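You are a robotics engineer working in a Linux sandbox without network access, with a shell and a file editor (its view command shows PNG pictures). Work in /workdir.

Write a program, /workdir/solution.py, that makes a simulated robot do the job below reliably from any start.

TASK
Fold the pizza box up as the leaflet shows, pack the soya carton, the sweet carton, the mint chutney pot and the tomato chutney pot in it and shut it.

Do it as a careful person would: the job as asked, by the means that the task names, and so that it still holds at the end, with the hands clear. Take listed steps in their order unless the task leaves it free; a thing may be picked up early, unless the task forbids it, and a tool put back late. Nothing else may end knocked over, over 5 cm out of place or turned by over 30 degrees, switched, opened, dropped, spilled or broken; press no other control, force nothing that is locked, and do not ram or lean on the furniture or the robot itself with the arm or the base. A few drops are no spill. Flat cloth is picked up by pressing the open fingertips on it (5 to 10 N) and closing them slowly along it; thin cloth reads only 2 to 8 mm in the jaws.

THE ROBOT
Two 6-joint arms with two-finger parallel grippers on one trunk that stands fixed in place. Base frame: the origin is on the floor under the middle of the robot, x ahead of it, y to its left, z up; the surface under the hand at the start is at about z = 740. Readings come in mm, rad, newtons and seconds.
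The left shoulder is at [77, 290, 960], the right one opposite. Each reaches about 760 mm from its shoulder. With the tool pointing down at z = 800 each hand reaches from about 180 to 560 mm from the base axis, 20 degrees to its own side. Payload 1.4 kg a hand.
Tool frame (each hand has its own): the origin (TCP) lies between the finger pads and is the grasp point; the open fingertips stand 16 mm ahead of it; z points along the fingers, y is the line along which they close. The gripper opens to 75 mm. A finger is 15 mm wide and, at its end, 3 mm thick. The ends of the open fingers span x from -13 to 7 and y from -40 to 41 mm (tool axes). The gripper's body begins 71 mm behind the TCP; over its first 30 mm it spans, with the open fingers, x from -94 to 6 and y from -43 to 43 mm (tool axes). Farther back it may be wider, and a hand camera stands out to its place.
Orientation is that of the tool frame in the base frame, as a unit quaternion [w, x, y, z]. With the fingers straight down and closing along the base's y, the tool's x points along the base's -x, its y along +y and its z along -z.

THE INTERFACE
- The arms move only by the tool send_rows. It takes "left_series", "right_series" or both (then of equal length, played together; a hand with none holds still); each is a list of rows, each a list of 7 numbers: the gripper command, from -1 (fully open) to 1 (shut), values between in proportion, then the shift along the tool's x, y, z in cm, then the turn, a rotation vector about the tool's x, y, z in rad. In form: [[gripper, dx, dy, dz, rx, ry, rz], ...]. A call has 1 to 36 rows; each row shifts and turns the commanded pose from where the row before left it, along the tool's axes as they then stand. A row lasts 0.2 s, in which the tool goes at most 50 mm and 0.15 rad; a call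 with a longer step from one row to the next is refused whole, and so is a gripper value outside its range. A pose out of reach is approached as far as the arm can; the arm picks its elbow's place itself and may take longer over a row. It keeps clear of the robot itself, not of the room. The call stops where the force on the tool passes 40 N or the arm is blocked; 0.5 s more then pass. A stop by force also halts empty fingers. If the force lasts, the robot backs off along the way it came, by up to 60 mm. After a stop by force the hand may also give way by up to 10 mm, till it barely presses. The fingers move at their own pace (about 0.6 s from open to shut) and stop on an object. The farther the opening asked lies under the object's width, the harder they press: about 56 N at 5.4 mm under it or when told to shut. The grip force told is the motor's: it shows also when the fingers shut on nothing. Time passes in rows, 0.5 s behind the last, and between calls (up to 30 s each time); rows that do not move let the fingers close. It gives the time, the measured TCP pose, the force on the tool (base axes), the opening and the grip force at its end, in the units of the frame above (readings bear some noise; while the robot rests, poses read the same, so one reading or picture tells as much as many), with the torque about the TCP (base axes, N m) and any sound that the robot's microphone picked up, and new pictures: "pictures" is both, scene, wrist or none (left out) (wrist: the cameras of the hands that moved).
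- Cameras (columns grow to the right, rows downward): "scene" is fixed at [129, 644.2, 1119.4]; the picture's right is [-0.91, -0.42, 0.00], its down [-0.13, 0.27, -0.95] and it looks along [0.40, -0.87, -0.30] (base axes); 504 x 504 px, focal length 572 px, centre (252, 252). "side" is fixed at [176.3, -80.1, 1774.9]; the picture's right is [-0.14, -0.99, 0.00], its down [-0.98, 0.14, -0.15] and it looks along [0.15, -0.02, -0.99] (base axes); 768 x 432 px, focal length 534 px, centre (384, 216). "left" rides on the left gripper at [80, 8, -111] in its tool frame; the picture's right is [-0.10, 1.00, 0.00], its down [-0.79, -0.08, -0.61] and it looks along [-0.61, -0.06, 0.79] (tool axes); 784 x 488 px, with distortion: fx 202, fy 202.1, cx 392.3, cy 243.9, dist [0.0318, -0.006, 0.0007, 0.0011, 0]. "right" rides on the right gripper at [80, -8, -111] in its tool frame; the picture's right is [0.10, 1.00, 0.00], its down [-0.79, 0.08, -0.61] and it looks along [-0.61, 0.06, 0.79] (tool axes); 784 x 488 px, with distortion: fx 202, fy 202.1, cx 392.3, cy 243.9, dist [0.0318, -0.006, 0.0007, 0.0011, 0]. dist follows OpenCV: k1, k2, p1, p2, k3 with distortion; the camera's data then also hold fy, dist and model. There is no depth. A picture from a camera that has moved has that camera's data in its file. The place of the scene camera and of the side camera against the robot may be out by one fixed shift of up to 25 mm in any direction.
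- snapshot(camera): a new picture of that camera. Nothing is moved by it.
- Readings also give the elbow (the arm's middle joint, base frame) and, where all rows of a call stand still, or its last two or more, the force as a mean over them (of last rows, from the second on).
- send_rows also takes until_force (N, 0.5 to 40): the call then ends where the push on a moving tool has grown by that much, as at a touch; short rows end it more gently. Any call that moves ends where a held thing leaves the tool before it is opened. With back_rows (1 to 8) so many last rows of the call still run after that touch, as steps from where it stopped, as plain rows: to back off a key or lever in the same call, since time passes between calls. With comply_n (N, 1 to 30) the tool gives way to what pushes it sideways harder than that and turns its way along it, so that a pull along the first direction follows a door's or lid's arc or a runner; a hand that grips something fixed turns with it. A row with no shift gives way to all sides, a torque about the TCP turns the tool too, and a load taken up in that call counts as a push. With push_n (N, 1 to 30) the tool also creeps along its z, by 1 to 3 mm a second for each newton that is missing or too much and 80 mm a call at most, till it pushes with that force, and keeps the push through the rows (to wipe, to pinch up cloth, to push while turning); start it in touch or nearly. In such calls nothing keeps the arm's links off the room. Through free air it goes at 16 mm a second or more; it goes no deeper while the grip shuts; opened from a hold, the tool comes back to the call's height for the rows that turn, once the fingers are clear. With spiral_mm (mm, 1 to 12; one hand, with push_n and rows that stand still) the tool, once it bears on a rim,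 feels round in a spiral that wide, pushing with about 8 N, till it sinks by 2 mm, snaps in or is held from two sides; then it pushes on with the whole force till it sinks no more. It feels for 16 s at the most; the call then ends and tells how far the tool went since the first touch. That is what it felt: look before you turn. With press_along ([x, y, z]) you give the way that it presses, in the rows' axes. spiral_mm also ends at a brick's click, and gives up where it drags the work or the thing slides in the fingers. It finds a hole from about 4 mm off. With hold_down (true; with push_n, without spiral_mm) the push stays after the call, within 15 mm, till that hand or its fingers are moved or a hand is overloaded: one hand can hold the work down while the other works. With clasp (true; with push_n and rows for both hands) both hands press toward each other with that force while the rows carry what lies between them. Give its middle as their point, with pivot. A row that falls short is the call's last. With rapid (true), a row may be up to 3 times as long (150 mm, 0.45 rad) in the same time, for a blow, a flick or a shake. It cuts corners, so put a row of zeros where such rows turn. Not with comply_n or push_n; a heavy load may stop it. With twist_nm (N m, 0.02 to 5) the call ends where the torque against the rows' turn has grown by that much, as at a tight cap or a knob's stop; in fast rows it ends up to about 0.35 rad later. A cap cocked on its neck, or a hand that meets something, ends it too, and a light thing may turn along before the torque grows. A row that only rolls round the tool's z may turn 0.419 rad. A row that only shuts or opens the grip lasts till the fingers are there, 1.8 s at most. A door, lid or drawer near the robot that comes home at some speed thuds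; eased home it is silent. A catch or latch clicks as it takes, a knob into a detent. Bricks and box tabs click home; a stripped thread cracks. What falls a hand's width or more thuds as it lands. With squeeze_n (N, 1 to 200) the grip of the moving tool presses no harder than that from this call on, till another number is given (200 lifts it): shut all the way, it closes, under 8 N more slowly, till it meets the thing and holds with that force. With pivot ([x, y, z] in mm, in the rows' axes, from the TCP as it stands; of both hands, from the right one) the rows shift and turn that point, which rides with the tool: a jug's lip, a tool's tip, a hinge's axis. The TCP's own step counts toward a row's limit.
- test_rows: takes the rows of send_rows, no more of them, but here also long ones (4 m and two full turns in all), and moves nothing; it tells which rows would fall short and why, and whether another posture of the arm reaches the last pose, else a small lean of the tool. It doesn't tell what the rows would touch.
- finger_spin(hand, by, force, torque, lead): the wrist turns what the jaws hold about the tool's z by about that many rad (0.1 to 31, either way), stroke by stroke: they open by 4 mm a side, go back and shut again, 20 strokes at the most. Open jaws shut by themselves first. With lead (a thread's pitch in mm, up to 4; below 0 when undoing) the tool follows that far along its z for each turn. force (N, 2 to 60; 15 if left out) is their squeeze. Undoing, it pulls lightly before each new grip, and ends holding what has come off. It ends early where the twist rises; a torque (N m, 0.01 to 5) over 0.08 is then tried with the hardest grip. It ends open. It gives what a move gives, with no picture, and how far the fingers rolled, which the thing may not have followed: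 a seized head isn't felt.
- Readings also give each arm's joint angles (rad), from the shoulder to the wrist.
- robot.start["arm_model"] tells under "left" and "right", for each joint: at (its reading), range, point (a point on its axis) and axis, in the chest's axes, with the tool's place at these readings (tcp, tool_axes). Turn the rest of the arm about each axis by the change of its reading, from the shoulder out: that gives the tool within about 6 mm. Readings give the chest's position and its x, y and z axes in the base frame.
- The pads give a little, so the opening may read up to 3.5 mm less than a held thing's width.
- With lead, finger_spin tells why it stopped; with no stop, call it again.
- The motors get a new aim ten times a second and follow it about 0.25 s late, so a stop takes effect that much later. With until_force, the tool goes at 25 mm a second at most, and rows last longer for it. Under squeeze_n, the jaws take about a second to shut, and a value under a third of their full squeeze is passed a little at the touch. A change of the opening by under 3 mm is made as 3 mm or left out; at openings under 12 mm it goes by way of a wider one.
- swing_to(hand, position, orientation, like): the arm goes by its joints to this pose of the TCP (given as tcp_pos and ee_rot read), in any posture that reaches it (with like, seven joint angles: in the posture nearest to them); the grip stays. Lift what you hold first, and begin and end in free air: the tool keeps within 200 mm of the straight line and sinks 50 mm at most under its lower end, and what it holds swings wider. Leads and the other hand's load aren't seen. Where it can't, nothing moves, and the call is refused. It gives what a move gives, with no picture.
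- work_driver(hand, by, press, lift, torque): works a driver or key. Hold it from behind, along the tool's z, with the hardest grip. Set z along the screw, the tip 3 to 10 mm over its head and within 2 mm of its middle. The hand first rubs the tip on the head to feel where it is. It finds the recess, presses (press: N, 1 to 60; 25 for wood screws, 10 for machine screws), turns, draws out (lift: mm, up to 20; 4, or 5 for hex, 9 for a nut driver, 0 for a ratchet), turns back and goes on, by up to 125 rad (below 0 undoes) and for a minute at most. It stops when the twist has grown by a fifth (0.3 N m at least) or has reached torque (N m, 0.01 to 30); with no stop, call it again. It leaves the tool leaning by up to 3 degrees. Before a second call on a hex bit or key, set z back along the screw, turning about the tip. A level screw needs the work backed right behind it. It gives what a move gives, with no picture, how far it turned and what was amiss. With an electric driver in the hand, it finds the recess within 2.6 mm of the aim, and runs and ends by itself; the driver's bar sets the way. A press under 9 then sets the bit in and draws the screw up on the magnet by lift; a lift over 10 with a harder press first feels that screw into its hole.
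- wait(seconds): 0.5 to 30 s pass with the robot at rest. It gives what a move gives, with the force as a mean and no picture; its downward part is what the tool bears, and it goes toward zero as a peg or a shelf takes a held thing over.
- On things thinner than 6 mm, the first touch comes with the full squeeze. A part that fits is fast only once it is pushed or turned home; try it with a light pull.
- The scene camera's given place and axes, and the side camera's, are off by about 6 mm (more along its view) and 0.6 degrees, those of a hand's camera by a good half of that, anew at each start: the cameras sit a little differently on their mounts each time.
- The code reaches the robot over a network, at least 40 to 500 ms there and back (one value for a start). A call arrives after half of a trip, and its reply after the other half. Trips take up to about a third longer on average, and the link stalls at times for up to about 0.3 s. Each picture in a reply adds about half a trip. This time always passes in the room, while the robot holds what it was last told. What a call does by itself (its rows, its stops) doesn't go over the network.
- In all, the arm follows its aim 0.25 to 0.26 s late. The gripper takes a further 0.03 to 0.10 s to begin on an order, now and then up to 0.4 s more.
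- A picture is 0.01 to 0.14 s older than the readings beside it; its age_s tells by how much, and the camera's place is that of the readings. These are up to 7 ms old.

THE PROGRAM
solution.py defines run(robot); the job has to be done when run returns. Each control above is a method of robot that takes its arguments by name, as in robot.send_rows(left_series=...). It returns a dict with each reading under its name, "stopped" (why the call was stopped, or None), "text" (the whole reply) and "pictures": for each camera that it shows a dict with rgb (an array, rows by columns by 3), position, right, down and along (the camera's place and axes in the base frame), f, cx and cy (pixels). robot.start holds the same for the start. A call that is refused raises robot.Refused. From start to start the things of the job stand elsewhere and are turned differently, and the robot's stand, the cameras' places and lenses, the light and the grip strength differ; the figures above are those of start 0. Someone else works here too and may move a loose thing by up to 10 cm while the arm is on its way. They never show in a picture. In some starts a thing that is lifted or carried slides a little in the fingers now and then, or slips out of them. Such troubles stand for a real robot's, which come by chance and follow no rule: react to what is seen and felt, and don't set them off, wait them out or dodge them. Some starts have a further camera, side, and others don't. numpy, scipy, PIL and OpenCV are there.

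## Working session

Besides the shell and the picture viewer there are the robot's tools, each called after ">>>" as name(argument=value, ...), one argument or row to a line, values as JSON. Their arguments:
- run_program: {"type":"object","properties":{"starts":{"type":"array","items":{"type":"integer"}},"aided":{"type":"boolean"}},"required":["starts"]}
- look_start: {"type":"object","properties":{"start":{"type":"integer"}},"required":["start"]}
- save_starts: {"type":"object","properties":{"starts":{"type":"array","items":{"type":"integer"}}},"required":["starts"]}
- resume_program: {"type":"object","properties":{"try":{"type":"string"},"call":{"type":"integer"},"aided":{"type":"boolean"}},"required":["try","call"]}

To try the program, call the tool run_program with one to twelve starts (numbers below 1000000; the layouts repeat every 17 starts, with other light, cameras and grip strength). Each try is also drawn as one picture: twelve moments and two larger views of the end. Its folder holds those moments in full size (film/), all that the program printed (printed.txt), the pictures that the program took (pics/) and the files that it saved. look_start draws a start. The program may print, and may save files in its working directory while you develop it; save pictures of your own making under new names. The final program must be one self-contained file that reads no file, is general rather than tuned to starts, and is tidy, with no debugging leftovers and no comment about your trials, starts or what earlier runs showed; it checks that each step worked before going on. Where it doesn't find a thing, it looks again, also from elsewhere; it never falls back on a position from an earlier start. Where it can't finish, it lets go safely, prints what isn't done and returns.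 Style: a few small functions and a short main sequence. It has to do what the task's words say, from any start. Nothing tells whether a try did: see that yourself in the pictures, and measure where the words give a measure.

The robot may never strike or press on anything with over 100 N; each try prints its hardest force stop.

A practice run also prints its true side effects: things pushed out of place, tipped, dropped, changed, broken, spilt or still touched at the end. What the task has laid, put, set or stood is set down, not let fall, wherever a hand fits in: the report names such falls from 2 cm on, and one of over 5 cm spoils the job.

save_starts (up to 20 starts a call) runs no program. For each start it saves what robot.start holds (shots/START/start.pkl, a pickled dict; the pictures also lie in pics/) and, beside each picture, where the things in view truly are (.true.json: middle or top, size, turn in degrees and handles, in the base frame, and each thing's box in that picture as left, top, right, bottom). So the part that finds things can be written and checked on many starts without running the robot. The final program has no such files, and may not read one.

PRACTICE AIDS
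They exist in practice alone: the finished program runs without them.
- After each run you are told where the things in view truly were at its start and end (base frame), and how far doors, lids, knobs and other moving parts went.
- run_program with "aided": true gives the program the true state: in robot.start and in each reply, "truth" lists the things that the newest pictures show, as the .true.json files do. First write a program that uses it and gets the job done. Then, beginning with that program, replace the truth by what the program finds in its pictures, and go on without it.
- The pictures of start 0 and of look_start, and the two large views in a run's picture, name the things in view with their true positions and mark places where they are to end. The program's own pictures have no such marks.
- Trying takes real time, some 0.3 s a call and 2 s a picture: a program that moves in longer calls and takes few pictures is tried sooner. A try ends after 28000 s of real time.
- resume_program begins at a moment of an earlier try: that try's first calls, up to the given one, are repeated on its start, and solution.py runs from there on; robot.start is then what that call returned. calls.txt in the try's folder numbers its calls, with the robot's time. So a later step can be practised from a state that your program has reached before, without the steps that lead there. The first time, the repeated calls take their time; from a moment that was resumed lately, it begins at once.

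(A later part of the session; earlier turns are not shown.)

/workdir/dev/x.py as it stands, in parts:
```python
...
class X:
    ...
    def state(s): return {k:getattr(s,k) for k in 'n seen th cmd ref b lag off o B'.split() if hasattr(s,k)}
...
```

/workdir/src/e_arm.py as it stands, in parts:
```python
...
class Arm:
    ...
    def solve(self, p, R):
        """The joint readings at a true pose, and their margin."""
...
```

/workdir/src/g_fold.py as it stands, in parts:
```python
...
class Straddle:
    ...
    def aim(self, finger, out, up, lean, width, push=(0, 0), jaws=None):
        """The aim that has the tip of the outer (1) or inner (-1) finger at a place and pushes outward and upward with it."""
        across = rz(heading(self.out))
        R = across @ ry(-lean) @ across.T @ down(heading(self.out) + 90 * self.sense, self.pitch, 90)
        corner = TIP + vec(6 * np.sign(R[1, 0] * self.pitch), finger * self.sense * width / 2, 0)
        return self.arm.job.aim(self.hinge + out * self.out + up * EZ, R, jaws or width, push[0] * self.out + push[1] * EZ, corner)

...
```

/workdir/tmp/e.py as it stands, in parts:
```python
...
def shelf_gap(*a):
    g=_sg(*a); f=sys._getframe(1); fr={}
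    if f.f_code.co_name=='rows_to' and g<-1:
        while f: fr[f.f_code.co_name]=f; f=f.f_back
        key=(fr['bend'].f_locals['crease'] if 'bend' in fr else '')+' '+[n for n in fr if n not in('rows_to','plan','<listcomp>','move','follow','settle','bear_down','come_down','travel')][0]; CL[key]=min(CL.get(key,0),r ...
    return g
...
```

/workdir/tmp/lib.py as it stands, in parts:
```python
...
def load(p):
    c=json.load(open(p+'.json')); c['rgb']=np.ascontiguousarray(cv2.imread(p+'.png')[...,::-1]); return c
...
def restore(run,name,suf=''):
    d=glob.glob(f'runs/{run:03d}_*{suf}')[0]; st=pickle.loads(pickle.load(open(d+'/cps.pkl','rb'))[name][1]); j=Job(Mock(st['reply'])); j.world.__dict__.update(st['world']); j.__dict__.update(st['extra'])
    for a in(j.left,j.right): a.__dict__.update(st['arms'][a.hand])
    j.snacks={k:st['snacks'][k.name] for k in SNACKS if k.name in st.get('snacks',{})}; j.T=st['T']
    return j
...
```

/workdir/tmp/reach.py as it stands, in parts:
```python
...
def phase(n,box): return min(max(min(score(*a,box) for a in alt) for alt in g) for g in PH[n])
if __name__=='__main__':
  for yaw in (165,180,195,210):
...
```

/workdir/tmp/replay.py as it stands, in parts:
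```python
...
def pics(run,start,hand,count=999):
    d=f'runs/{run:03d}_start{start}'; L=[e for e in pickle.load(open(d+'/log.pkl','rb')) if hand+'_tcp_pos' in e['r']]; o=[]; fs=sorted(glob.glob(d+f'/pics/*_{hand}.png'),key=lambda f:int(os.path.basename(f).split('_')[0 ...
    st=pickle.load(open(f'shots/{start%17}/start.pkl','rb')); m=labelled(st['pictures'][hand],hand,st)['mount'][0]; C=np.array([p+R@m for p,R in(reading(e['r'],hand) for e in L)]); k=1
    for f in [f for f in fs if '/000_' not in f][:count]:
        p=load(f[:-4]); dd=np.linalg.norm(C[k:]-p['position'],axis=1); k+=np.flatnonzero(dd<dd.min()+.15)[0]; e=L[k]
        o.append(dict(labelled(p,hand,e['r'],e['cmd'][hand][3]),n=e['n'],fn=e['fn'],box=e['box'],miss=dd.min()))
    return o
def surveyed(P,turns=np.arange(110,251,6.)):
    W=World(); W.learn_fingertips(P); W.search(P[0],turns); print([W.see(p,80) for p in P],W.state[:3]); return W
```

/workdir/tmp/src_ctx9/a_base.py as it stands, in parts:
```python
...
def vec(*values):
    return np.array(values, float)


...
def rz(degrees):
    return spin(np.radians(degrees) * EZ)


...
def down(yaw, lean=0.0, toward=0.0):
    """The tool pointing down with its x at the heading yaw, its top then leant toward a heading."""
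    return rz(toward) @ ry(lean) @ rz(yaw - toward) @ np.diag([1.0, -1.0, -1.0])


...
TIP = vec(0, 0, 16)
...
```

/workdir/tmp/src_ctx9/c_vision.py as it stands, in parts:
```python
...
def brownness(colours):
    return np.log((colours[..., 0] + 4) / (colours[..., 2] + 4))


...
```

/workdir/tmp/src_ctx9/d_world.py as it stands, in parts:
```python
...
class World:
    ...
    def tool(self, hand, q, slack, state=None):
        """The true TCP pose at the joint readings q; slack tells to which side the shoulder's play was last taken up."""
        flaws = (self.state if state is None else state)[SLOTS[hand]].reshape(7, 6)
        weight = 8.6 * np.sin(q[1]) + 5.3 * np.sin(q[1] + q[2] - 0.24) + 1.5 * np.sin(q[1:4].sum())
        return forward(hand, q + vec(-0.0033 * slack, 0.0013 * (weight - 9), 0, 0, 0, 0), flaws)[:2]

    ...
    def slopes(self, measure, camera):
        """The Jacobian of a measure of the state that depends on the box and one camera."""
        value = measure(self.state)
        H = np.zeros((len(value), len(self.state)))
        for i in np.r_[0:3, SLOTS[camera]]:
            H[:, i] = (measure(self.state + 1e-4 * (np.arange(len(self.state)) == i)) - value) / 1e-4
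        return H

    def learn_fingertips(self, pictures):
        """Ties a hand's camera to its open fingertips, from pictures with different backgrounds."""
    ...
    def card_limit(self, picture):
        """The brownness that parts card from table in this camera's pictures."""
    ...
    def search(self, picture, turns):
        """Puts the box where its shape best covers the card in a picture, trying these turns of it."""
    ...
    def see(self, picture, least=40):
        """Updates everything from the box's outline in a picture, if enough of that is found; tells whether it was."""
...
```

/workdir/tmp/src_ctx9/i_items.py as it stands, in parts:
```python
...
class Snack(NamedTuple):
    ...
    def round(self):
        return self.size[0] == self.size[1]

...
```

```bash
cd /workdir && cat dev/all.py dev/harness.py dev/coll.py dev/x1.py; echo ----; cat sm; echo ----; cat lg; echo ---; cat tmp/ed.py tmp/lib.py tmp/replay.py tmp/show.py tmp/dry.py; nproc; free -g
```

```text
LAST=99
def experiment(j):
    for i,(what,step) in enumerate(STEPS):
        if i<getattr(j,'done',0) or i>LAST: continue
        persist(j,step); j.done=i+1; D('=== %d'%i,what,'t=%.0f'%j.reply['t']); cp('s%d'%i)
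import pickle
np.set_printoptions(precision=1, suppress=True, linewidth=170)
AB={'right side':'side+','left side':'side-','right front ear':'fe+','left front ear':'fe-','right back ear':'be+','left back ear':'be-','front wall':'front','wall top':'top','inner wall':'inner','back wall':'back','right lid wing':'w+','left lid wing':'w-','lid flap':'flap'}
def who():
    import sys; f=sys._getframe(); o=[]
    while f: o.append(f.f_code.co_name); f=f.f_back
    return [n for n in o if n not in('who','note','f','call','move','follow')][:3]
class Spy:
    def __init__(s,robot): s.r=robot; s.start=robot.start; s.Refused=robot.Refused; s.n=0; s.T={}; s.seen={}; s.near=99; s.cps={}; s.log=[]; s.job=None; s.note({k:v for k,v in robot.start.items() if 'hand' not in k})
    def note(s,r):
        for t in r.get('truth') or []: s.T[t['name'].replace('pizza box ','')]=t
        s.log.append(dict(n=s.n,cmd=s.job and {a.hand:(a.command,a.force,a.at,a.slack[0]) for a in(s.job.left,s.job.right)},box=s.job and s.job.world.state[:3].copy(),fn=who(),r={k:v for k,v in r.items() if k not in('pictures','text','arm_model')}))
        for k,v in r.items():
            if not (k.startswith(('left_','right_','chest','stop')) or 'allow a turn' in k or k in('t','text','truth','pictures','arm_model','taken')): print('  ##',s.n,k,':',str(v)[:160])
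        if r.get('stopped'): print('  ## stopped',s.n,r['stopped'][11:90])
    def __getattr__(s,name):
        def f(**k):
            r=getattr(s.r,name)(**k); s.n+=1; s.note(r); return r
        return f
    def news(s):
        o=''
        for n,t in s.T.items():
            if 'now' in t and abs(s.seen.get(n,0)-t['now'])>=.8: s.seen[n]=t['now']; o+=f" {AB.get(n,n)}={t['now']:.0f}"
        b=s.T.get('pizza box')
        if b:
            v=np.r_[b['centre'][:2],b['centre'][2]-741,b['yaw']%360,b['tilt']]
            if abs(v-s.seen.get('box',0)).max()>1.3: s.seen['box']=v; o+=' box(%s)'%','.join('%.0f'%a for a in v)
        if s.near<20: o+=f' near{s.near:.0f}'
        s.near=99; return o
SPY=None
def D(*a,quiet=False):
    if not (quiet and QUIET): print(SPY.n,*[round(float(x),1) if isinstance(x,(float,np.floating)) else x for x in a],SPY.news())
QUIET=True
def check_hands(arm,q):
    o=arm.job.left if arm.hand=='right' else arm.job.right; a,b=arm.pose(q),o.pose(o.meant)
    if np.linalg.norm(a[0]-b[0])<330:
        d=cKDTree(cloud(o.hand,*b,1-o.jaws/37.5)).query(cloud(arm.hand,*a,1-arm.jaws/37.5),distance_upper_bound=60)[0].min(); SPY.near=min(SPY.near,d)
        if d<5: print(f'  ## hands {d:.0f}',arm.hand,a[0])
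def cp(name):
    j=SPY.job; SPY.cps[name]=(SPY.n,pickle.dumps(dict(n=SPY.n,T=SPY.T,seen=SPY.seen,world=j.world.__dict__,snacks={k.name:v for k,v in j.snacks.items()},
        extra={k:v for k,v in j.__dict__.items() if k not in('robot','reply','world','left','right','snacks')},reply={k:v for k,v in j.reply.items() if k.startswith(('left','right'))},arms={a.hand:{k:v for k,v in a.__dict__.items() if k not in('job','world','home')} for a in(j.left,j.right)})))
def truepose(arm):
    W=arm.world; pic=arm.picture(); g=W.camera_at_box(pic,W.state)
    ch,_,sup=match_box(pic,g,np.diag(vec(8,8,8,.04,.04,.04)**2),W.angles,W.doubts,W.card_limit(pic)); pc,C=nudged(g,ch)
    m,M=nudged(pic['mount'],W.state[SLOTS[arm.hand]][-6:]); R=C@M.T; return pc-R@m,R,sum(sup.values())
def peek(cam='side'):
    SPY.snapshot(camera=cam); D('peek')
def run(robot):
    global SPY
    SPY=Spy(robot); st=STATE and min(map(pickle.loads,STATE),key=lambda s:sum(np.abs(vec(*s['reply'][k])-robot.start.get(k,0)).sum() for k in('left_tcp_pos','right_tcp_pos')))
    if st: SPY.start={**st['reply'],**robot.start}
    j=SPY.job=Job(SPY)
    if st:
        SPY.n=st['n']; SPY.T={**st['T'],**SPY.T}; SPY.seen=st['seen']; j.world.__dict__.update(st['world']); j.__dict__.update(st['extra'])
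        j.snacks={k:st['snacks'][k.name] for k in SNACKS if k.name in st.get('snacks',{})}
        for a in(j.left,j.right): a.__dict__.update(st['arms'][a.hand])
    try: experiment(j)
    except Exception:
        import traceback,sys; e=sys.exc_info(); print('EXC',repr(e[1])[:150],[f'{f.name}:{f.lineno}' for f in traceback.extract_tb(e[2])][1:])
    try: D('end t=%.0f'%j.reply.get('t',0)); cp('end'); pickle.dump(SPY.cps,open('cps.pkl','wb')); pickle.dump(SPY.log,open('log.pkl','wb'))
    except Exception as e: print('TAIL',repr(e)[:200])
    print('\n'*3000+' '*3000)
NEW=set()

def true_item(snack):
    t=SPY.T.get(snack.name)
    return '' if not t else 'T(%.0f,%.0f,%.0f,%.0f t%.0f)'%(*t['centre'][:2],t['foot_top_z'][1],t['yaw']%180,t['tilt'])
from scipy.spatial import cKDTree
def hand_cloud(h,w):
    P=[]
    for H in np.arange(0,81,5.):
        x0=-5-H if H<=53 else max(-99,-58-(H-53)*2.3); t=3+min(H,62)*.31
        for x in np.linspace(x0,7,int((7-x0)/6)+2):
            tt=3+(t-3)*np.clip((x-x0)/25+H/100,0,1)
            for s in(1,-1): P+=[(x,s*w/2,16-H),(x,s*(w/2+tt),16-H)]
    for x in np.linspace(-94,6,13):
        for y in np.linspace(-45,45,12): P+=[(x,y,-71),(x,y,-101)]
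    for z in np.arange(-100,-215,-8):
        for a in np.arange(0,6.28,.3): r=30 if z>-140 else 40; P.append((-44+r*np.cos(a),r*np.sin(a),z))
    for x in np.arange(-10,80,6): P.append((x,8*SIDE[h],-122))
    for d in np.random.default_rng(0).normal(size=(40,3)): P.append([88,8*SIDE[h],-118]+15*d/np.linalg.norm(d))
    return np.array(P)
CLOUD={}
def cloud(h,p,R,g):
    w=round(37.5*(1-g)/15)*15
    if (h,w) not in CLOUD: CLOUD[h,w]=hand_cloud(h,w)
    return p+CLOUD[h,w]@R.T
def experiment(j):
    hold=pinch_side(j.right,1,-1,91); j.right.move(hold._replace(force=-20*EZ)); D('held',j.right.point()); cp('held')
    for k in range(2):
        try: roll_front(j.left); break
        except Stuck as e:
            D('stuck',j.left.point(j.left.at)); j.left.picture()
            j.left.follow(*front_stations(j,vec((-70,82,22,60,0,0),(-125,85,26,30,0,0),(-170,110,26,0,0,0)),1),step=12)
    else: return
    D('pinched',pinch_roll(j.left))
----
#!/bin/bash
# sm run [from-step-marker] : compact output
cd /workdir; for d in runs/$(printf %03d $1)_*${S}; do echo; echo "${d#runs/}"; grep -v '^\s*$' $d/printed.txt | { if [ -n "$2" ]; then sed -n "/=== $2/,\$p"; else cat; fi; } | { if [ -n "$3" ]; then sed "/=== $3/q"; else cat; fi; } | grep -vE "${X:-shove}" | sed -E 's/ look [0-9]+ \[[^]]*\]/ L/; s/=== ([0-9]).* t=/==\1 t/; s/box\(([0-9]+),(-?[0-9]+),[01],([0-9]+),0\)/@\1,\2,\3/; s/([0-9])\.[0-9]?([] ])/\1\2/g; s/ +/ /g; s/\[ /[/g; s/ \]/]/g; s/ $//; s/side/s/g; s/front ear/fe/g; s/back ear/be/g' | cut -c1-${W:-110} | tr '\n' '|'; done; echo
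----
#!/usr/bin/env python3
# lg run start from to hand creases...
exec(open('/workdir/tmp/lib.py').read())
run,st,a,b=map(int,sys.argv[1:5]); h={'r':'right','l':'left'}[sys.argv[5]]; want=sys.argv[6:]
AB={'right side':'side+','left side':'side-','right front ear':'fe+','left front ear':'fe-','right back ear':'be+','left back ear':'be-','front wall':'front','wall top':'top','inner wall':'inner','back wall':'back','right lid wing':'w+','left lid wing':'w-','lid flap':'flap'}
d=f'runs/{run:03d}_start{st}'; L=pickle.load(open(d+'/log.pkl','rb')); j=restore(run,'end',f'start{st}'); W=j.world; T={}; prev=None; OFF=vec(*eval(os.environ.get('OFF','0,0,0')))
for e in L:
    r=e['r']
    for t in r.get('truth') or []: n=t['name'].replace('pizza box ',''); T[AB.get(n,n)]=t
    if e['n']<=a and prev and prev['fn'][-1]=='look' and e['fn'][-1]!='look': B=T['pizza box']; OFF=e['box']-vec(*B['centre'][:2],B['yaw']%360)
    prev=e
    if a<=e['n']<=b and h+'_tcp_pos' in r and (os.environ.get('ALL') or e['fn'][0] not in('settle','travel')):
        arm=getattr(j,h); j.reply=r; cmd,arm.force,arm.at,sl=e['cmd'][h]; arm.slack[0]=sl; p,R=arm.pose(); w=r[h+'_gripper_width']; B=T['pizza box']; A=rz(B['yaw']+OFF[2]); o=vec(*B['centre'][:2],740)+vec(*OFF[:2],0)
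        f=lambda v:','.join('%.0f'%x for x in v).replace('-0','0')
        tips=' '.join(f(t) for t in sorted(((p+R@(TIP+k*w/2*EY)-o)@A for k in (-1,1)),key=lambda t:np.hypot(t[0],t[1]))) if os.environ.get('TWO') else f((p+R@TIP-o)@A)
        print(e['n'],e['fn'][e['fn'][0] in('stand','travel','bear_down')][:6],tips,'L',f(np.degrees(np.arcsin(-(A.T@R)[:2,2]))),'w%.0f g%.0f'%(w,r[h+'_grip_force']),'F',f(-vec(*r[h+'_force'])@A),'B',f([*B['centre'][:2],B['yaw']%360,B['tilt']]),*['%.0f'%T[n]['now'] if n in T else '?' for n in want])
---
import os; os.chdir('/workdir')
def sub(p,*pairs):
    s=open(p).read()
    for a,b in zip(pairs[::2],pairs[1::2]):
        assert a in s,(p,a); s=s.replace(a,b)
    open(p,'w').write(s)
def between(p,a,b,new):
    s=open(p).read(); i=s.index(a); k=s.index(b,i) if b else len(s); open(p,'w').write(s[:i]+new+s[k:])
import glob,json,pickle,time,sys,os
os.chdir('/workdir')
for f in sorted(glob.glob('/workdir/src/[a-z]_*.py')): exec(compile(open(f).read(),f,'exec'))
np.set_printoptions(precision=1,suppress=True,linewidth=170)
def load(p):
    c=json.load(open(p+'.json')); c['rgb']=np.ascontiguousarray(cv2.imread(p+'.png')[...,::-1]); return c
def draw(W,pic,pose=None):
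    im=np.ascontiguousarray(pic['rgb'][...,::-1]); pose=pose or W.camera_at_box(pic,W.state)
    for u in project(pic,pose,silhouette(W.angles,pose[0])[2]):
        if np.isfinite(u).all(): cv2.circle(im,tuple((u*8).round().astype(int)),5,(255,0,0),-1,cv2.LINE_AA,3)
    return im
def D(*a,**k): pass
def check_hands(*a): pass
class Mock:
    def __init__(s,r): s.start=r
def restore(run,name,suf=''):
    d=glob.glob(f'runs/{run:03d}_*{suf}')[0]; st=pickle.loads(pickle.load(open(d+'/cps.pkl','rb'))[name][1]); j=Job(Mock(st['reply'])); j.world.__dict__.update(st['world']); j.__dict__.update(st['extra'])
    for a in(j.left,j.right): a.__dict__.update(st['arms'][a.hand])
    j.snacks={k:st['snacks'][k.name] for k in SNACKS if k.name in st.get('snacks',{})}; j.T=st['T']
    return j
NEW=set()
def true_item(s): return ''
exec(open('/workdir/tmp/lib.py').read())
def pics(run,start,hand,count=999):
    d=f'runs/{run:03d}_start{start}'; L=[e for e in pickle.load(open(d+'/log.pkl','rb')) if hand+'_tcp_pos' in e['r']]; o=[]; fs=sorted(glob.glob(d+f'/pics/*_{hand}.png'),key=lambda f:int(os.path.basename(f).split('_')[0]))
    st=pickle.load(open(f'shots/{start%17}/start.pkl','rb')); m=labelled(st['pictures'][hand],hand,st)['mount'][0]; C=np.array([p+R@m for p,R in(reading(e['r'],hand) for e in L)]); k=1
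    for f in [f for f in fs if '/000_' not in f][:count]:
        p=load(f[:-4]); dd=np.linalg.norm(C[k:]-p['position'],axis=1); k+=np.flatnonzero(dd<dd.min()+.15)[0]; e=L[k]
        o.append(dict(labelled(p,hand,e['r'],e['cmd'][hand][3]),n=e['n'],fn=e['fn'],box=e['box'],miss=dd.min()))
    return o
def surveyed(P,turns=np.arange(110,251,6.)):
    W=World(); W.learn_fingertips(P); W.search(P[0],turns); print([W.see(p,80) for p in P],W.state[:3]); return W
# show.py cols scale run:start:hand:call ...
exec(open('/workdir/tmp/replay.py').read())
cols,k=int(sys.argv[1]),float(sys.argv[2]); I=[]; C={}
for a in sys.argv[3:]:
    run,s,h,n=a.split(':'); h={'r':'right','l':'left'}[h]; key=(int(run),int(s),h)
    if key not in C: C[key]=pics(*key)
    p=min(C[key],key=lambda p:abs(p['n']-int(n))); im=cv2.resize(p['rgb'][:,100:684,::-1],None,fx=k,fy=k,interpolation=cv2.INTER_AREA); cv2.putText(im,f"{s}:{p['n']}",(4,16),0,.55,(0,255,255),1); I.append(im)
while len(I)%cols: I.append(I[0]*0)
cv2.imwrite('tmp/a.png',np.vstack([np.hstack(I[i:i+cols]) for i in range(0,len(I),cols)]))
exec(open('/workdir/tmp/lay.py').read().split("if __name__")[0])
import inspect,traceback
class Dry:
    Refused=KeyError
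    def __init__(s,n):
        s.start=pickle.load(open(f'shots/{n}/start.pkl','rb')); s.r={k:v for k,v in s.start.items()}; s.n=0; s.t=0
    def put(s,h,p,R): s.r[h+'_tcp_pos']=list(p); s.r[h+'_ee_rot']=list(np.roll(Rotation.from_matrix(R).as_quat(),1))
    def swing_to(s,hand,position,orientation,like): s.r[hand+'_tcp_pos']=position; s.r[hand+'_ee_rot']=orientation; return dict(s.r)
    def snapshot(s,camera): return s.r
    def wait(s,seconds): return dict(s.r)
    def send_rows(s,**k):
        s.n+=1; fr={}; f=sys._getframe()
        while f: fr[f.f_code.co_name]=f; f=f.f_back
        json.dumps(k); s.r['heard']='click' if 'press_tabs' in fr else None
        for h in SIDE:
            if h+'_series' in k:
                a=getattr(J,h); s.t+=.7+.2*len(k[h+'_series']); s.put(h,*forward(h,a.meant+FLEX*a.torques(a.meant,a.force,forward(h,a.meant)[1]@a.at))[:2]); w=(1-k[h+'_series'][-1][0])*37.5
                thing=8.6 if 'lock_front' in fr and h=='left' else fr['pack_snack'].f_locals['snack'].size[1]-1 if 'pack_snack' in fr else 66 if 'lift_edge' in fr else 3
                s.r[h+'_force']=list(-a.force); s.r[h+'_gripper_width']=max(w,thing); s.r[h+'_grip_force']=10*(w<thing)
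        return dict(s.r)
def survey(arm,turns):
    if not arm.world.state[0]: b=T['pizza box']; arm.world.state[:3]=*b['centre'][:2],b['yaw']%360
World.search=World.read_creases=lambda *a:None
def see(s,*a):
    s.angles=np.where(s.doubts>=20,np.where(abs(s.angles-58)<1,89,s.angles),s.angles); s.doubts[:]=1; return True
World.see=see
def spot(snack,pic,cam,around,r):
    t=T[snack.name]; return vec(*t['centre'][:2],t['foot_top_z'][1],t['yaw']%180) if r>100 else vec(*around[:3],J.world.state[2]+snack.place[2])
towel_middle=lambda p,c,a:beside_blank(J.world) if J.towel is None or np.abs(a-J.towel).max()>1 else a
class SPY: T={}
fit_top=lambda s,p,c,f:f
def D(tag,*a,**k):
    if tag=='shove': J.nxt=a[-1]
    if tag=='shoved': J.world.state[:3]=J.nxt
if os.path.exists('tmp/dry_more.py'): exec(open('tmp/dry_more.py').read())
for n in map(int,sys.argv[1:]):
    T=truth(n); R=Dry(n); J=Job(R)
    try:
        for what,step in STEPS: step(J); print(R.n,round(R.t),end=' | ')
    except Exception as e: print('EXC',repr(e),[f'{f.name}:{f.lineno}' for f in traceback.extract_tb(e.__traceback__)][1:])
    print(n)
2
               total        used        free      shared  buff/cache   available
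Mem:               3           0           3           0           0           3
Swap:              0           0           0
```

```bash
cd /workdir && cp -r src tmp/src_ctx10 && S=start7 ./sm 82 4 && S=start2 ./sm 82 2
```

```text
082_start7
255 ==4 t624|266 L @393,-179,185|277 roll [-153 58] 0 s+=90 front=50|278 roll [-126 70] 0 front=66 top=2|279 roll [-106 76] 0 front=80 inner=2|280 roll [-86 81] 0 front=91 top=9 inner=7 fe-=91|281 roll [-69 79] -1 fe+=101 top=29 inner=13 fe-=94|282 roll [-57 67] -3 fe+=103 top=56 fe-=98|283 roll [-53 57] -4 top=69 inner=18|284 roll [-57 39] -5 s+=92 fe+=95 top=97 inner=22 fe-=94|285 roll [-65 25] -5 fe+=93 top=98 inner=48 fe-=92|286 roll [-70 20] -4 fe+=91 inner=58 fe-=92|287 roll [-71 18] -2 s+=91 fe+=90 front=89 top=97 inner=62 s-=91 fe-=90|289 jam [58 -82 17] 20 31 top=93 inner=68 s-=90|292 jam [58 -82 17] 19 39 top=87 inner=75|296 pinch [57 -87 8] 8 51 front=90 top=71 inner=109| ## 308 heard : click, click|310 press 22 [62 -87 23] [-1 1 24] s+=89 fe+=91 top=90 inner=89 fe-=91 @381,-101,186|315 L front:85 top:88 inner:90 s+:90 fe+:90 s-:88 fe-:90 fe+=90 fe-=90|315 ==5 t742|324 L s-=91 @371,-98,183|337 edge 27 54 8 w-=46 near14|354 peak 75/-4 83/-3 86/-3 94/1 105/1 117/2 129/1 140/2 152/1 152/1 156/1 8 w-=158|358 L wing-:89 w-=89|375 edge 27 50 8 w+=41 near10|389 peak 69/0 83/0 89/0 98/3 109/3 122/1 139/0 158/-1 5 w+=155 near14|393 L wing+:84 w+=82|408 peak 94/4 115/3 132/1 147/0 160/0 3 w+=157|412 L wing+:89 w+=88|432 edge 27 56 9 flap=45 w-=80|443 peak 83/0 94/3 109/3 121/2 135/2 153/1 164/1 3 flap=162|447 L flap:88 flap=88|448 ==6 t1022|458 lifted 2 top=82 w+=88 inner=98 lid=26 flap=70 @370,-100,181|465 L back:74 lid:11 be+=81 w+=88 lid=18|465 ==7 t1070|466 measure soya [494 93 776 94] 0.51 T(484,93,780,95 t0)|469 grasp 51 12|473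 L|473 measure soya None 0.13 T(482,92,780,96 t0)|474 measure soya [492 92 776 95] 0.54 T(482,92,780,96 t0)|482 grasp 51 11|486 L|486 measure soya None 0.07 T(481,92,780,96 t0)|487 measure soya [491 92 776 95] 0.48 T(481,92,780,96 t0)|491 grasp 51 7|495 L|495 measure soya None 0.13 T(480,92,780,96 t0)|496 measure soya [490 92 776 95] 0.50 T(480,92,780,96 t0)|499 grasp 51 11|503 blind 36 [392 -380 176]|504 L|504 measure soya None 0.13 T(479,92,780,96 t0)|505 measure soya [488 91 775 95] 0.52 T(479,92,780,96 t0)|514 grasp 51 10|518 L|518 measure soya None 0.08 T(478,92,780,96 t0)|518 MISHAP the soya carton could not be packed|525 blind 12 [400 12 156] back=24|526 L back=23 flap=88 @365,-83,179|527 measure soya [488 86 776 95] 0.61 T(478,92,780,96 t0)|538 grasp 51 10|542 L|542 measure soya None 0.07 T(476,92,780,96 t0)|543 measure soya [487 85 775 95] 0.57 T(476,92,780,96 t0)|546 grasp 51 6| ## hands 4 left [407 -105 911]| ## hands 2 left [400 -121 915]|550 blind 41 [368 -112 179] near2| ## hands 1 left [392 -103 919]|551 L near1|551 measure soya None 0.10 T(475,92,780,96 t0)|552 measure soya [485 85 775 95] 0.64 T(475,92,780,96 t0)|561 grasp 51 11|565 L|565 measure soya None 0.08 T(475,92,780,96 t0)|566 measure soya [485 85 775 95] 0.68 T(475,92,780,96 t0)|569 grasp 51 10|573 L|573 measure soya None 0.09 T(468,93,780,96 t0)|574 measure soya [508 80 775 93] 0.73 T(498,87,780,94 t0)|575 measure soya [508 80 775 93] 0.60 T(498,87,780,94 t0)|582 grasp 51 6|586 L|586 measure soya None 0.08 T(499,87,780,94 t0)|586 MISHAP the soya carton could not be packed|593 L|594 measure soya [509 81 775 93] 0.61 T(499,87,780,94 t0)|597 grasp 51 13| ## hands 3 left [404 -6 911]| ## hands 1 left [398 -15 915]|601 L near1|601 measure soya None 0.03 T(496,87,780,94 t0)| ## hands 3 left [402 -9 910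]|602 measure soya [506 85 774 93] 0.44 T(496,87,780,94 t0) near3|605 grasp 51 8|609 L|609 measure soya None 0.11 T(494,86,780,94 t0)|610 measure soya [505 80 775 93] 0.58 T(494,86,780,94 t0)|617 grasp 51 11|621 L|621 measure soya None 0.03 T(491,86,780,94 t0)|622 measure soya [500 84 774 93] 0.42 T(491,86,780,94 t0)|633 grasp 51 7|637 L|637 measure soya None 0.13 T(490,86,780,94 t0)|638 measure soya [501 79 775 93] 0.61 T(490,86,780,94 t0)|646 grasp 51 6|650 L|650 measure soya None 0.03 T(489,86,780,95 t0)|650 MISHAP the soya carton could not be packed|657 L|658 measure soya [500 80 776 93] 0.57 T(489,86,780,95 t0)|669 grasp 51 9|673 L|673 measure soya None 0.04 T(491,86,780,94 t0)|674 measure soya [501 85 775 93] 0.43 T(491,86,780,94 t0)|677 grasp 51 6|681 L|681 measure soya None 0.13 T(489,86,780,94 t0)|682 measure soya [499 79 775 93] 0.50 T(489,86,780,94 t0)|688 grasp 51 7|692 L|692 measure soya None 0.05 T(489,86,780,94 t0)|693 measure soya [499 84 775 93] 0.45 T(489,86,780,94 t0)|696 grasp 51 10|700 L|700 measure soya None 0.12 T(488,85,780,95 t0)|701 measure soya [498 79 775 93] 0.53 T(488,85,780,95 t0)|710 grasp 51 10|714 L|714 measure soya None 0.05 T(487,85,780,95 t0)|714 MISHAP the soya carton could not be packed|EXC Stuck('the soya carton could not be packed') ['experiment:1715', 'persist:1611', 'pack_snacks:1581', 'pack|714 end t=1586|

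082_start2
244 ==2 t508|256 L @374,-170,188|276 ear [7 1 0] s-=87 be-=172 @361,-170,188|298 ear [-5 0 -0] s+=87 be+=147 s-=81 be-=96|305 L be+:69 be-:97 s+=78 be+=78 @363,-169,188|321 ear [3 -0 0] s-=87 fe-=152|339 ear [-8 2 5] s+=87 fe+=161 s-=81 fe-=79 @359,-170,188|346 L fe+:94 fe-:82 s+=78 fe+=88|346 ==3 t712|358 L @392,-179,185|370 under [58 -185 1] [87 51 25] s+=81 back=1 box(388,-180,14,185,4)|372 down [58 -185 1] [86 51 10] s+=87 back=0 front=8 top=4 inner=3 @387,-180,185|386 L front:41 top:3 inner:4 s+=78 front=43 top=1 s-=78 inner=1 near15|386 ==4 t789|396 roll [-150 58] 0 s+=91 front=52 @383,-181,185|397 roll [-125 70] 0 fe+=89 front=67 top=2 fe-=83|398 roll [-105 77] 0 front=81 inner=2 fe-=87|399 roll [-84 82] 0 fe+=90 front=91 top=10 inner=8 fe-=92|400 roll [-68 81] -1 fe+=100 top=29 inner=13 fe-=95|401 roll [-56 69] -3 fe+=104 top=52 inner=14 fe-=102|402 roll [-51 55] -4 fe+=103 top=74 fe-=104|403 roll [-53 42] -5 fe+=97 top=93 inner=16 fe-=98|404 roll [-62 28] -5 fe+=92 front=89 top=98 inner=41 fe-=91|405 roll [-71 19] -4 fe+=91 inner=59 fe-=90|406 roll [-70 17] -2 fe+=90 s-=90 inner=61|408 jam [60 -83 17] 18 28 top=81 s-=89 inner=84|412 pinch [60 -88 13] 8 37 top=69 inner=111|423 press 22 [60 -87 23] [-2 1 25] s+=88 top=71 inner=105 @367,-97,184|426 press 27 [61 -90 20] [-1 0 28]|429 press 27 [62 -90 20] [-1 1 29] inner=106 @369,-98,185|432 press 32 [62 -88 21] [-2 2 33]|435 press 34 [62 -89 21] [-0 0 34]|439 MISHAP the tabs do not click home top=70|EXC Stuck('the tabs do not click home') ['experiment:1715', 'persist:1611', 'lock_front:1553']|439 end t=877|
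```

```bash
cd /workdir && ALL=1 ./lg 82 7 448 466 r back lid w+ top inner; ls runs/082_start7 runs/082_start7/film | head -40
```

```text
448 park -37,267,101 L 0,0 w75 g0 F 0,0,-2 B 372,-98,183,0 -0 0 88 90 89
449 park 136,313,193 L -1,0 w75 g0 F 3,0,-1 B 372,-98,183,0 -0 0 88 90 89
450 come_d 136,314,193 L -1,0 w75 g0 F 2,-1,0 B 372,-98,183,0 -0 0 88 90 89
451 come_d 136,314,193 L -1,0 w75 g0 F 3,0,-1 B 372,-98,183,0 -0 0 88 90 89
452 pin 136,314,193 L -1,0 w75 g0 F 1,0,-2 B 372,-98,183,0 0 0 88 90 89
453 come_d 84,274,69 L 1,0 w47 g0 F 0,0,-2 B 372,-98,183,0 0 -0 88 90 89
454 settle 84,275,72 L 1,0 w47 g0 F -1,0,2 B 372,-98,183,0 0 -0 88 90 89
455 come_d 83,276,17 L 1,0 w47 g0 F -1,-1,-1 B 372,-98,183,0 0 -0 88 90 89
456 work_j 81,274,17 L 2,0 w2 g22 F -2,0,-2 B 371,-99,183,0 0 -0 88 90 89
457 lift_l 79,171,151 L 0,4 w3 g19 F 2,3,0 B 369,-101,181,1 0 26 88 82 98
458 lift_l 78,201,131 L 0,3 w3 g19 F -1,3,-2 B 370,-100,181,0 0 26 88 82 98
459 withdr 79,201,131 L 0,4 w30 g0 F 2,0,0 B 370,-100,181,0 0 18 88 82 98
460 withdr 78,201,182 L 1,4 w30 g0 F -1,1,3 B 370,-100,181,0 0 18 88 82 98
461 lift_l 121,203,182 L 1,4 w30 g0 F 2,0,0 B 370,-100,181,0 0 18 88 82 98
462 unpin 121,203,182 L 1,4 w30 g0 F 2,0,-1 B 370,-100,181,0 0 18 88 82 98
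463 unpin 121,203,182 L 1,4 w30 g0 F 2,-1,-2 B 370,-100,181,0 0 18 88 82 98
464 park 122,313,193 L 0,0 w75 g0 F -2,2,0 B 370,-100,181,0 0 18 88 82 98
465 pictur 122,313,193 L 0,0 w75 g0 F -2,2,1 B 370,-100,181,0 0 18 88 82 98
466 pictur 122,313,193 L 0,0 w75 g0 F 0,1,2 B 370,-100,181,0 0 18 88 82 98
runs/082_start7:
calls.txt
cps.pkl
film
film.png
log.pkl
pics
printed.txt
solution.py

runs/082_start7/film:
00_0s.png
01_56s.png
02_93s.png
03_154s.png
04_246s.png
05_389s.png
06_541s.png
07_742s.png
08_915s.png
09_1135s.png
10_1327s.png
11_1586s.png
```

```bash
cd /workdir && grep -E "look" runs/082_start7/printed.txt | sed -n '12,22p' | cut -c1-90; S=start10 W=70 ./sm 82 0; python3 - <<'E'
import pickle
L=pickle.load(open('/workdir/runs/082_start7/log.pkl','rb'))
for e in L:
    if e['n'] in (447,452,457,465,526,714): print(e['n'],{t['name'].replace('pizza box ',''):t.get('now') for t in e['r'].get('truth') or []})
E
```

```text
266 look 210 [ 391.5 -181.3  184.4]  box(393,-179,1,185,0)
315 look 215 [ 380.2 -105.   185.3] front:85 top:88 inner:90 side+:90 front ear+:90 side-:
324 look 203 [ 368.5 -101.5  182.4]  side-=91 box(371,-98,1,183,0)
358 look 157 [372.2 -99.4 182.2] wing-:89  w-=89
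393 look 148 [372.5 -99.8 182.1] wing+:84  w+=82
412 look 159 [372.7 -99.9 182. ] wing+:89  w+=88
447 look 166 [ 371.8 -101.2  182.2] flap:88  flap=88
465 look 118 [ 376.2 -333.5  177.4] back:74 lid:11  be+=81 w+=88 lid=18
473 look 231 [378.4 -98.3 180.4] 
486 look 99 [ 374.3 -324.9  176. ] 
495 look 228 [378.7 -98.  180.4] 

082_start10
32 ==0 t101|32 ==1 t101|33 L|57 edge 27 55 8 s-=37|79 peak 79/-1 88/-1 95/2 104/2 113/3 128/2 135/2 136/2 137/2 137/2 138|83 L s-:83 s-=82 fe-=-1 be-=-1|101 edge 27 49 8 s+=35|115 peak 72/-2 88/-1 93/4 106/3 123/2 139/1 141/1 142/0 143/0 145/0 11|119 L s+:82 s+=80 fe+=-1 be+=-1|120 ==2 t256|129 L @388,-187,187|137 MISHAP the s is not in the jaws s-=66 @394,-187,187|144 L be-:-1|152 MISHAP the s is not in the jaws @401,-187,185|159 L be-:0|172 MISHAP the s is not in the jaws|179 L be-:-1 @404,-186,185|191 L s-=82 @386,-188,187|216 ear [18 22 -2] s-=87 be-=172 @359,-192,189|234 ear [0 -9 -1] s+=87 be+=44 s-=82 be-=100 @353,-196,186|241 L be+:66 be-:99 s+=80|251 L @384,-187,187|268 ear [0 -1 -2] s-=87 fe-=27 @379,-187,188|285 ear [-17 -4 -1] s+=87 fe+=172 s-=82 @380,-189,187|292 L fe+:66 fe-:27 s+=80 fe+=100|292 MISHAP a fe does not stay turned in|EXC Stuck('a fe does not stay turned in') ['experiment:1715', 'persist|292 end t=604|
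447 {'pizza box': None, 'soya carton': None, 'inside': None, 'sweet carton': None, 'mint chutney pot': None, 'tomato chutney pot': None, 'right back ear': 76.9, 'lid flap': 87.6, 'left lid wing': 79.4, 'back wall': -0.0, 'lid': 0.0, 'right side': 89.2, 'left back ear': 94.3, 'right lid wing': 87.5, 'left side': 90.8, 'right front ear': 89.6}
452 {'pizza box': None, 'soya carton': None, 'inside': None, 'sweet carton': None, 'mint chutney pot': None, 'tomato chutney pot': None, 'inner wall': 89.2, 'right front ear': 89.6, 'front wall': 89.4, 'wall top': 89.9, 'right side': 89.2, 'left front ear': 89.6, 'left side': 90.8, 'right back ear': 76.9, 'left back ear': 94.3, 'back wall': 0.0}
457 {'pizza box': None, 'soya carton': None, 'inside': None, 'sweet carton': None, 'mint chutney pot': None, 'tomato chutney pot': None, 'right lid wing': 88.2, 'inner wall': 97.5, 'right front ear': 89.9, 'front wall': 89.5, 'wall top': 81.6, 'right side': 88.7, 'lid flap': 69.3, 'left front ear': 89.6, 'lid': 25.6, 'left side': 90.7}
465 {'pizza box': None, 'soya carton': None, 'inside': None, 'sweet carton': None, 'mint chutney pot': None, 'tomato chutney pot': None, 'wall top': 81.6, 'inner wall': 97.5, 'front wall': 89.5, 'lid flap': 69.5, 'left front ear': 89.6, 'right front ear': 89.9, 'right lid wing': 87.5, 'left side': 90.7, 'right side': 88.7, 'snack board': None}
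526 {'pizza box': None, 'soya carton': None, 'inside': None, 'sweet carton': None, 'mint chutney pot': None, 'tomato chutney pot': None, 'lid': 16.9, 'right lid wing': 87.5, 'lid flap': 88.1, 'left lid wing': 79.4, 'right back ear': 80.3, 'back wall': 22.6, 'left back ear': 94.2, 'right side': 88.7, 'left side': 90.7, 'wall top': 81.6}
714 {'pizza box': None, 'soya carton': None, 'inside': None, 'sweet carton': None, 'mint chutney pot': None, 'tomato chutney pot': None, 'lid flap': 88.0, 'lid': 16.9, 'left lid wing': 79.4, 'wall top': 81.6, 'left front ear': 89.6, 'right lid wing': 87.5, 'inner wall': 97.5, 'front wall': 89.5, 'right front ear': 89.9, 'snack board': None}
```

```bash
cd /workdir && python3 tmp/show.py 2 0.8 82:7:l:465 82:7:l:473 82:10:r:241 82:10:r:292
```

```text
(no output)
```

View /workdir/tmp/a.png

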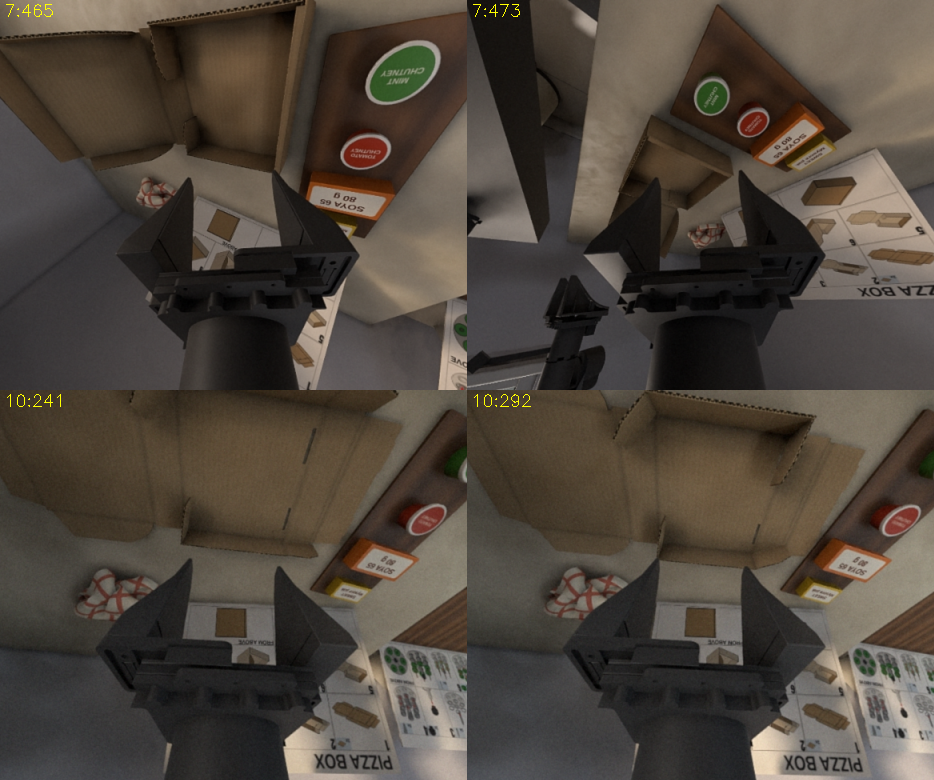

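```bash
cd /workdir && cat > tmp/cal1.py <<'E'
exec(open('/workdir/tmp/replay.py').read())
POSES={'pinch-':((-91,-70,10),down(-90,35,-90)),'pinch+':((91,-70,10),down(-90,35,-90)),'ear-':((-60,-100,28),down(0,22,-45)),'roll':((60,-88,20),down(0,5)),'lidpin':((24,176,0),down(-80,47,-70))}
def sig(j,W,hand,POSES):
    arm=getattr(j,hand); arm.world=j.world=W; o=''
    for n,(p,R) in POSES.items():
        q=arm.solve(*j.aim(p,R)[:2])[0]
        def f(s):
            P,Q=W.tool(hand,q,0,s); return (P+Q@TIP-vec(s[0],s[1],740))@rz(s[2])
        H=W.slopes(f,hand); o+=f' {n}{np.sqrt(np.diag(H@W.spread@H.T)).round()}'
    return o.replace('.','')
if __name__=='__main__':
  for st in map(int,sys.argv[1:]):
    j=restore(82,'s0',f'start{st}'); R=[p for p in pics(82,st,'right',30) if 'survey' in p['fn'] or '<listcomp>' in p['fn']]; L=[p for p in pics(82,st,'left',12) if 'survey' in p['fn'] or '<listcomp>' in p['fn']]
    W=surveyed(R[:6],np.arange(96,265,6.)); W.search(R[6],np.arange(-40,41,4.)); [W.see(p,80) for p in R[6:12]]; print(W.state[:3])
    W.learn_fingertips(L); W.search(L[0],np.arange(-8,9,4.)); print('search',W.state[:3])
    for p in L: print(W.see(p,80),sum(W.support.values()),W.state[:3],end=' ')
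    print('\n',sig(j,W,'left',POSES), j.world.state[:3])
E
python3 tmp/cal1.py 10 7
```

```text
[True, True, True, True, True, True] [ 418.6 -265.5  173.8]
[ 394.8 -207.9  184.3]
search [ 396.  -176.   188.3]
True 247 [ 424.5 -193.4  186.2] True 238 [ 425.5 -197.1  185.8] True 197 [ 423.1 -202.7  183.7] True 146 [ 421.3 -201.9  183.7] True 235 [ 422.4 -200.2  183.8] True 258 [ 421.6 -199.6  183.8] 
  pinch-[3 3 3] pinch+[2 2 2] ear-[2 2 2] roll[2 2 2] lidpin[4 4 4] [ 421.6 -199.6  183.8]
[True, True, True, True, True, True] [ 478.3 -220.1  162.6]
[ 394.5 -218.   182.4]
search [ 384.  -188.   182.4]
True 248 [ 397.4 -210.5  181.5] True 234 [ 402.1 -215.3  182.4] True 198 [ 401.8 -218.5  181.9] True 184 [ 402.6 -217.6  181.9] True 248 [ 402.6 -216.1  182. ] True 211 [ 402.9 -215.3  182.1] 
  pinch-[3 3 3] pinch+[2 2 2] ear-[2 2 2] roll[3 2 2] lidpin[5 4 4] [ 402.9 -215.3  182.1]
```

```bash
cd /workdir && cat > tmp/v1.py <<'E'
exec(open('/workdir/tmp/replay.py').read())
j=restore(82,'s6','start7'); W=j.world; P=[p for p in pics(82,7,'left',16) if p['n'] in (465,473,486)]; I=[]
for p in P[:2]:
    c=cv2.GaussianBlur(p['rgb'].astype(np.float32),(0,0),.7); a=brownness(c)-W.card_limit(p)
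    im=cv2.applyColorMap(np.clip((a+.4)*255,0,255).astype(np.uint8),cv2.COLORMAP_JET); im[(a>.3)]//=2; I.append(im[:300,50:650])
    print(W.card_limit(p),[round(float(a[y,x]),2) for x,y in((380,100),(230,100),(520,150),(150,230),(420,60),(330,60))])
cv2.imwrite('tmp/a.png',np.hstack(I))
E
python3 tmp/v1.py
```

```text
0.3800000000000005 [0.17, 0.09, 0.36, -0.36, 0.16, 0.24]
0.3800000000000005 [0.23, -0.08, 0.01, -0.25, 0.28, -0.1]
```

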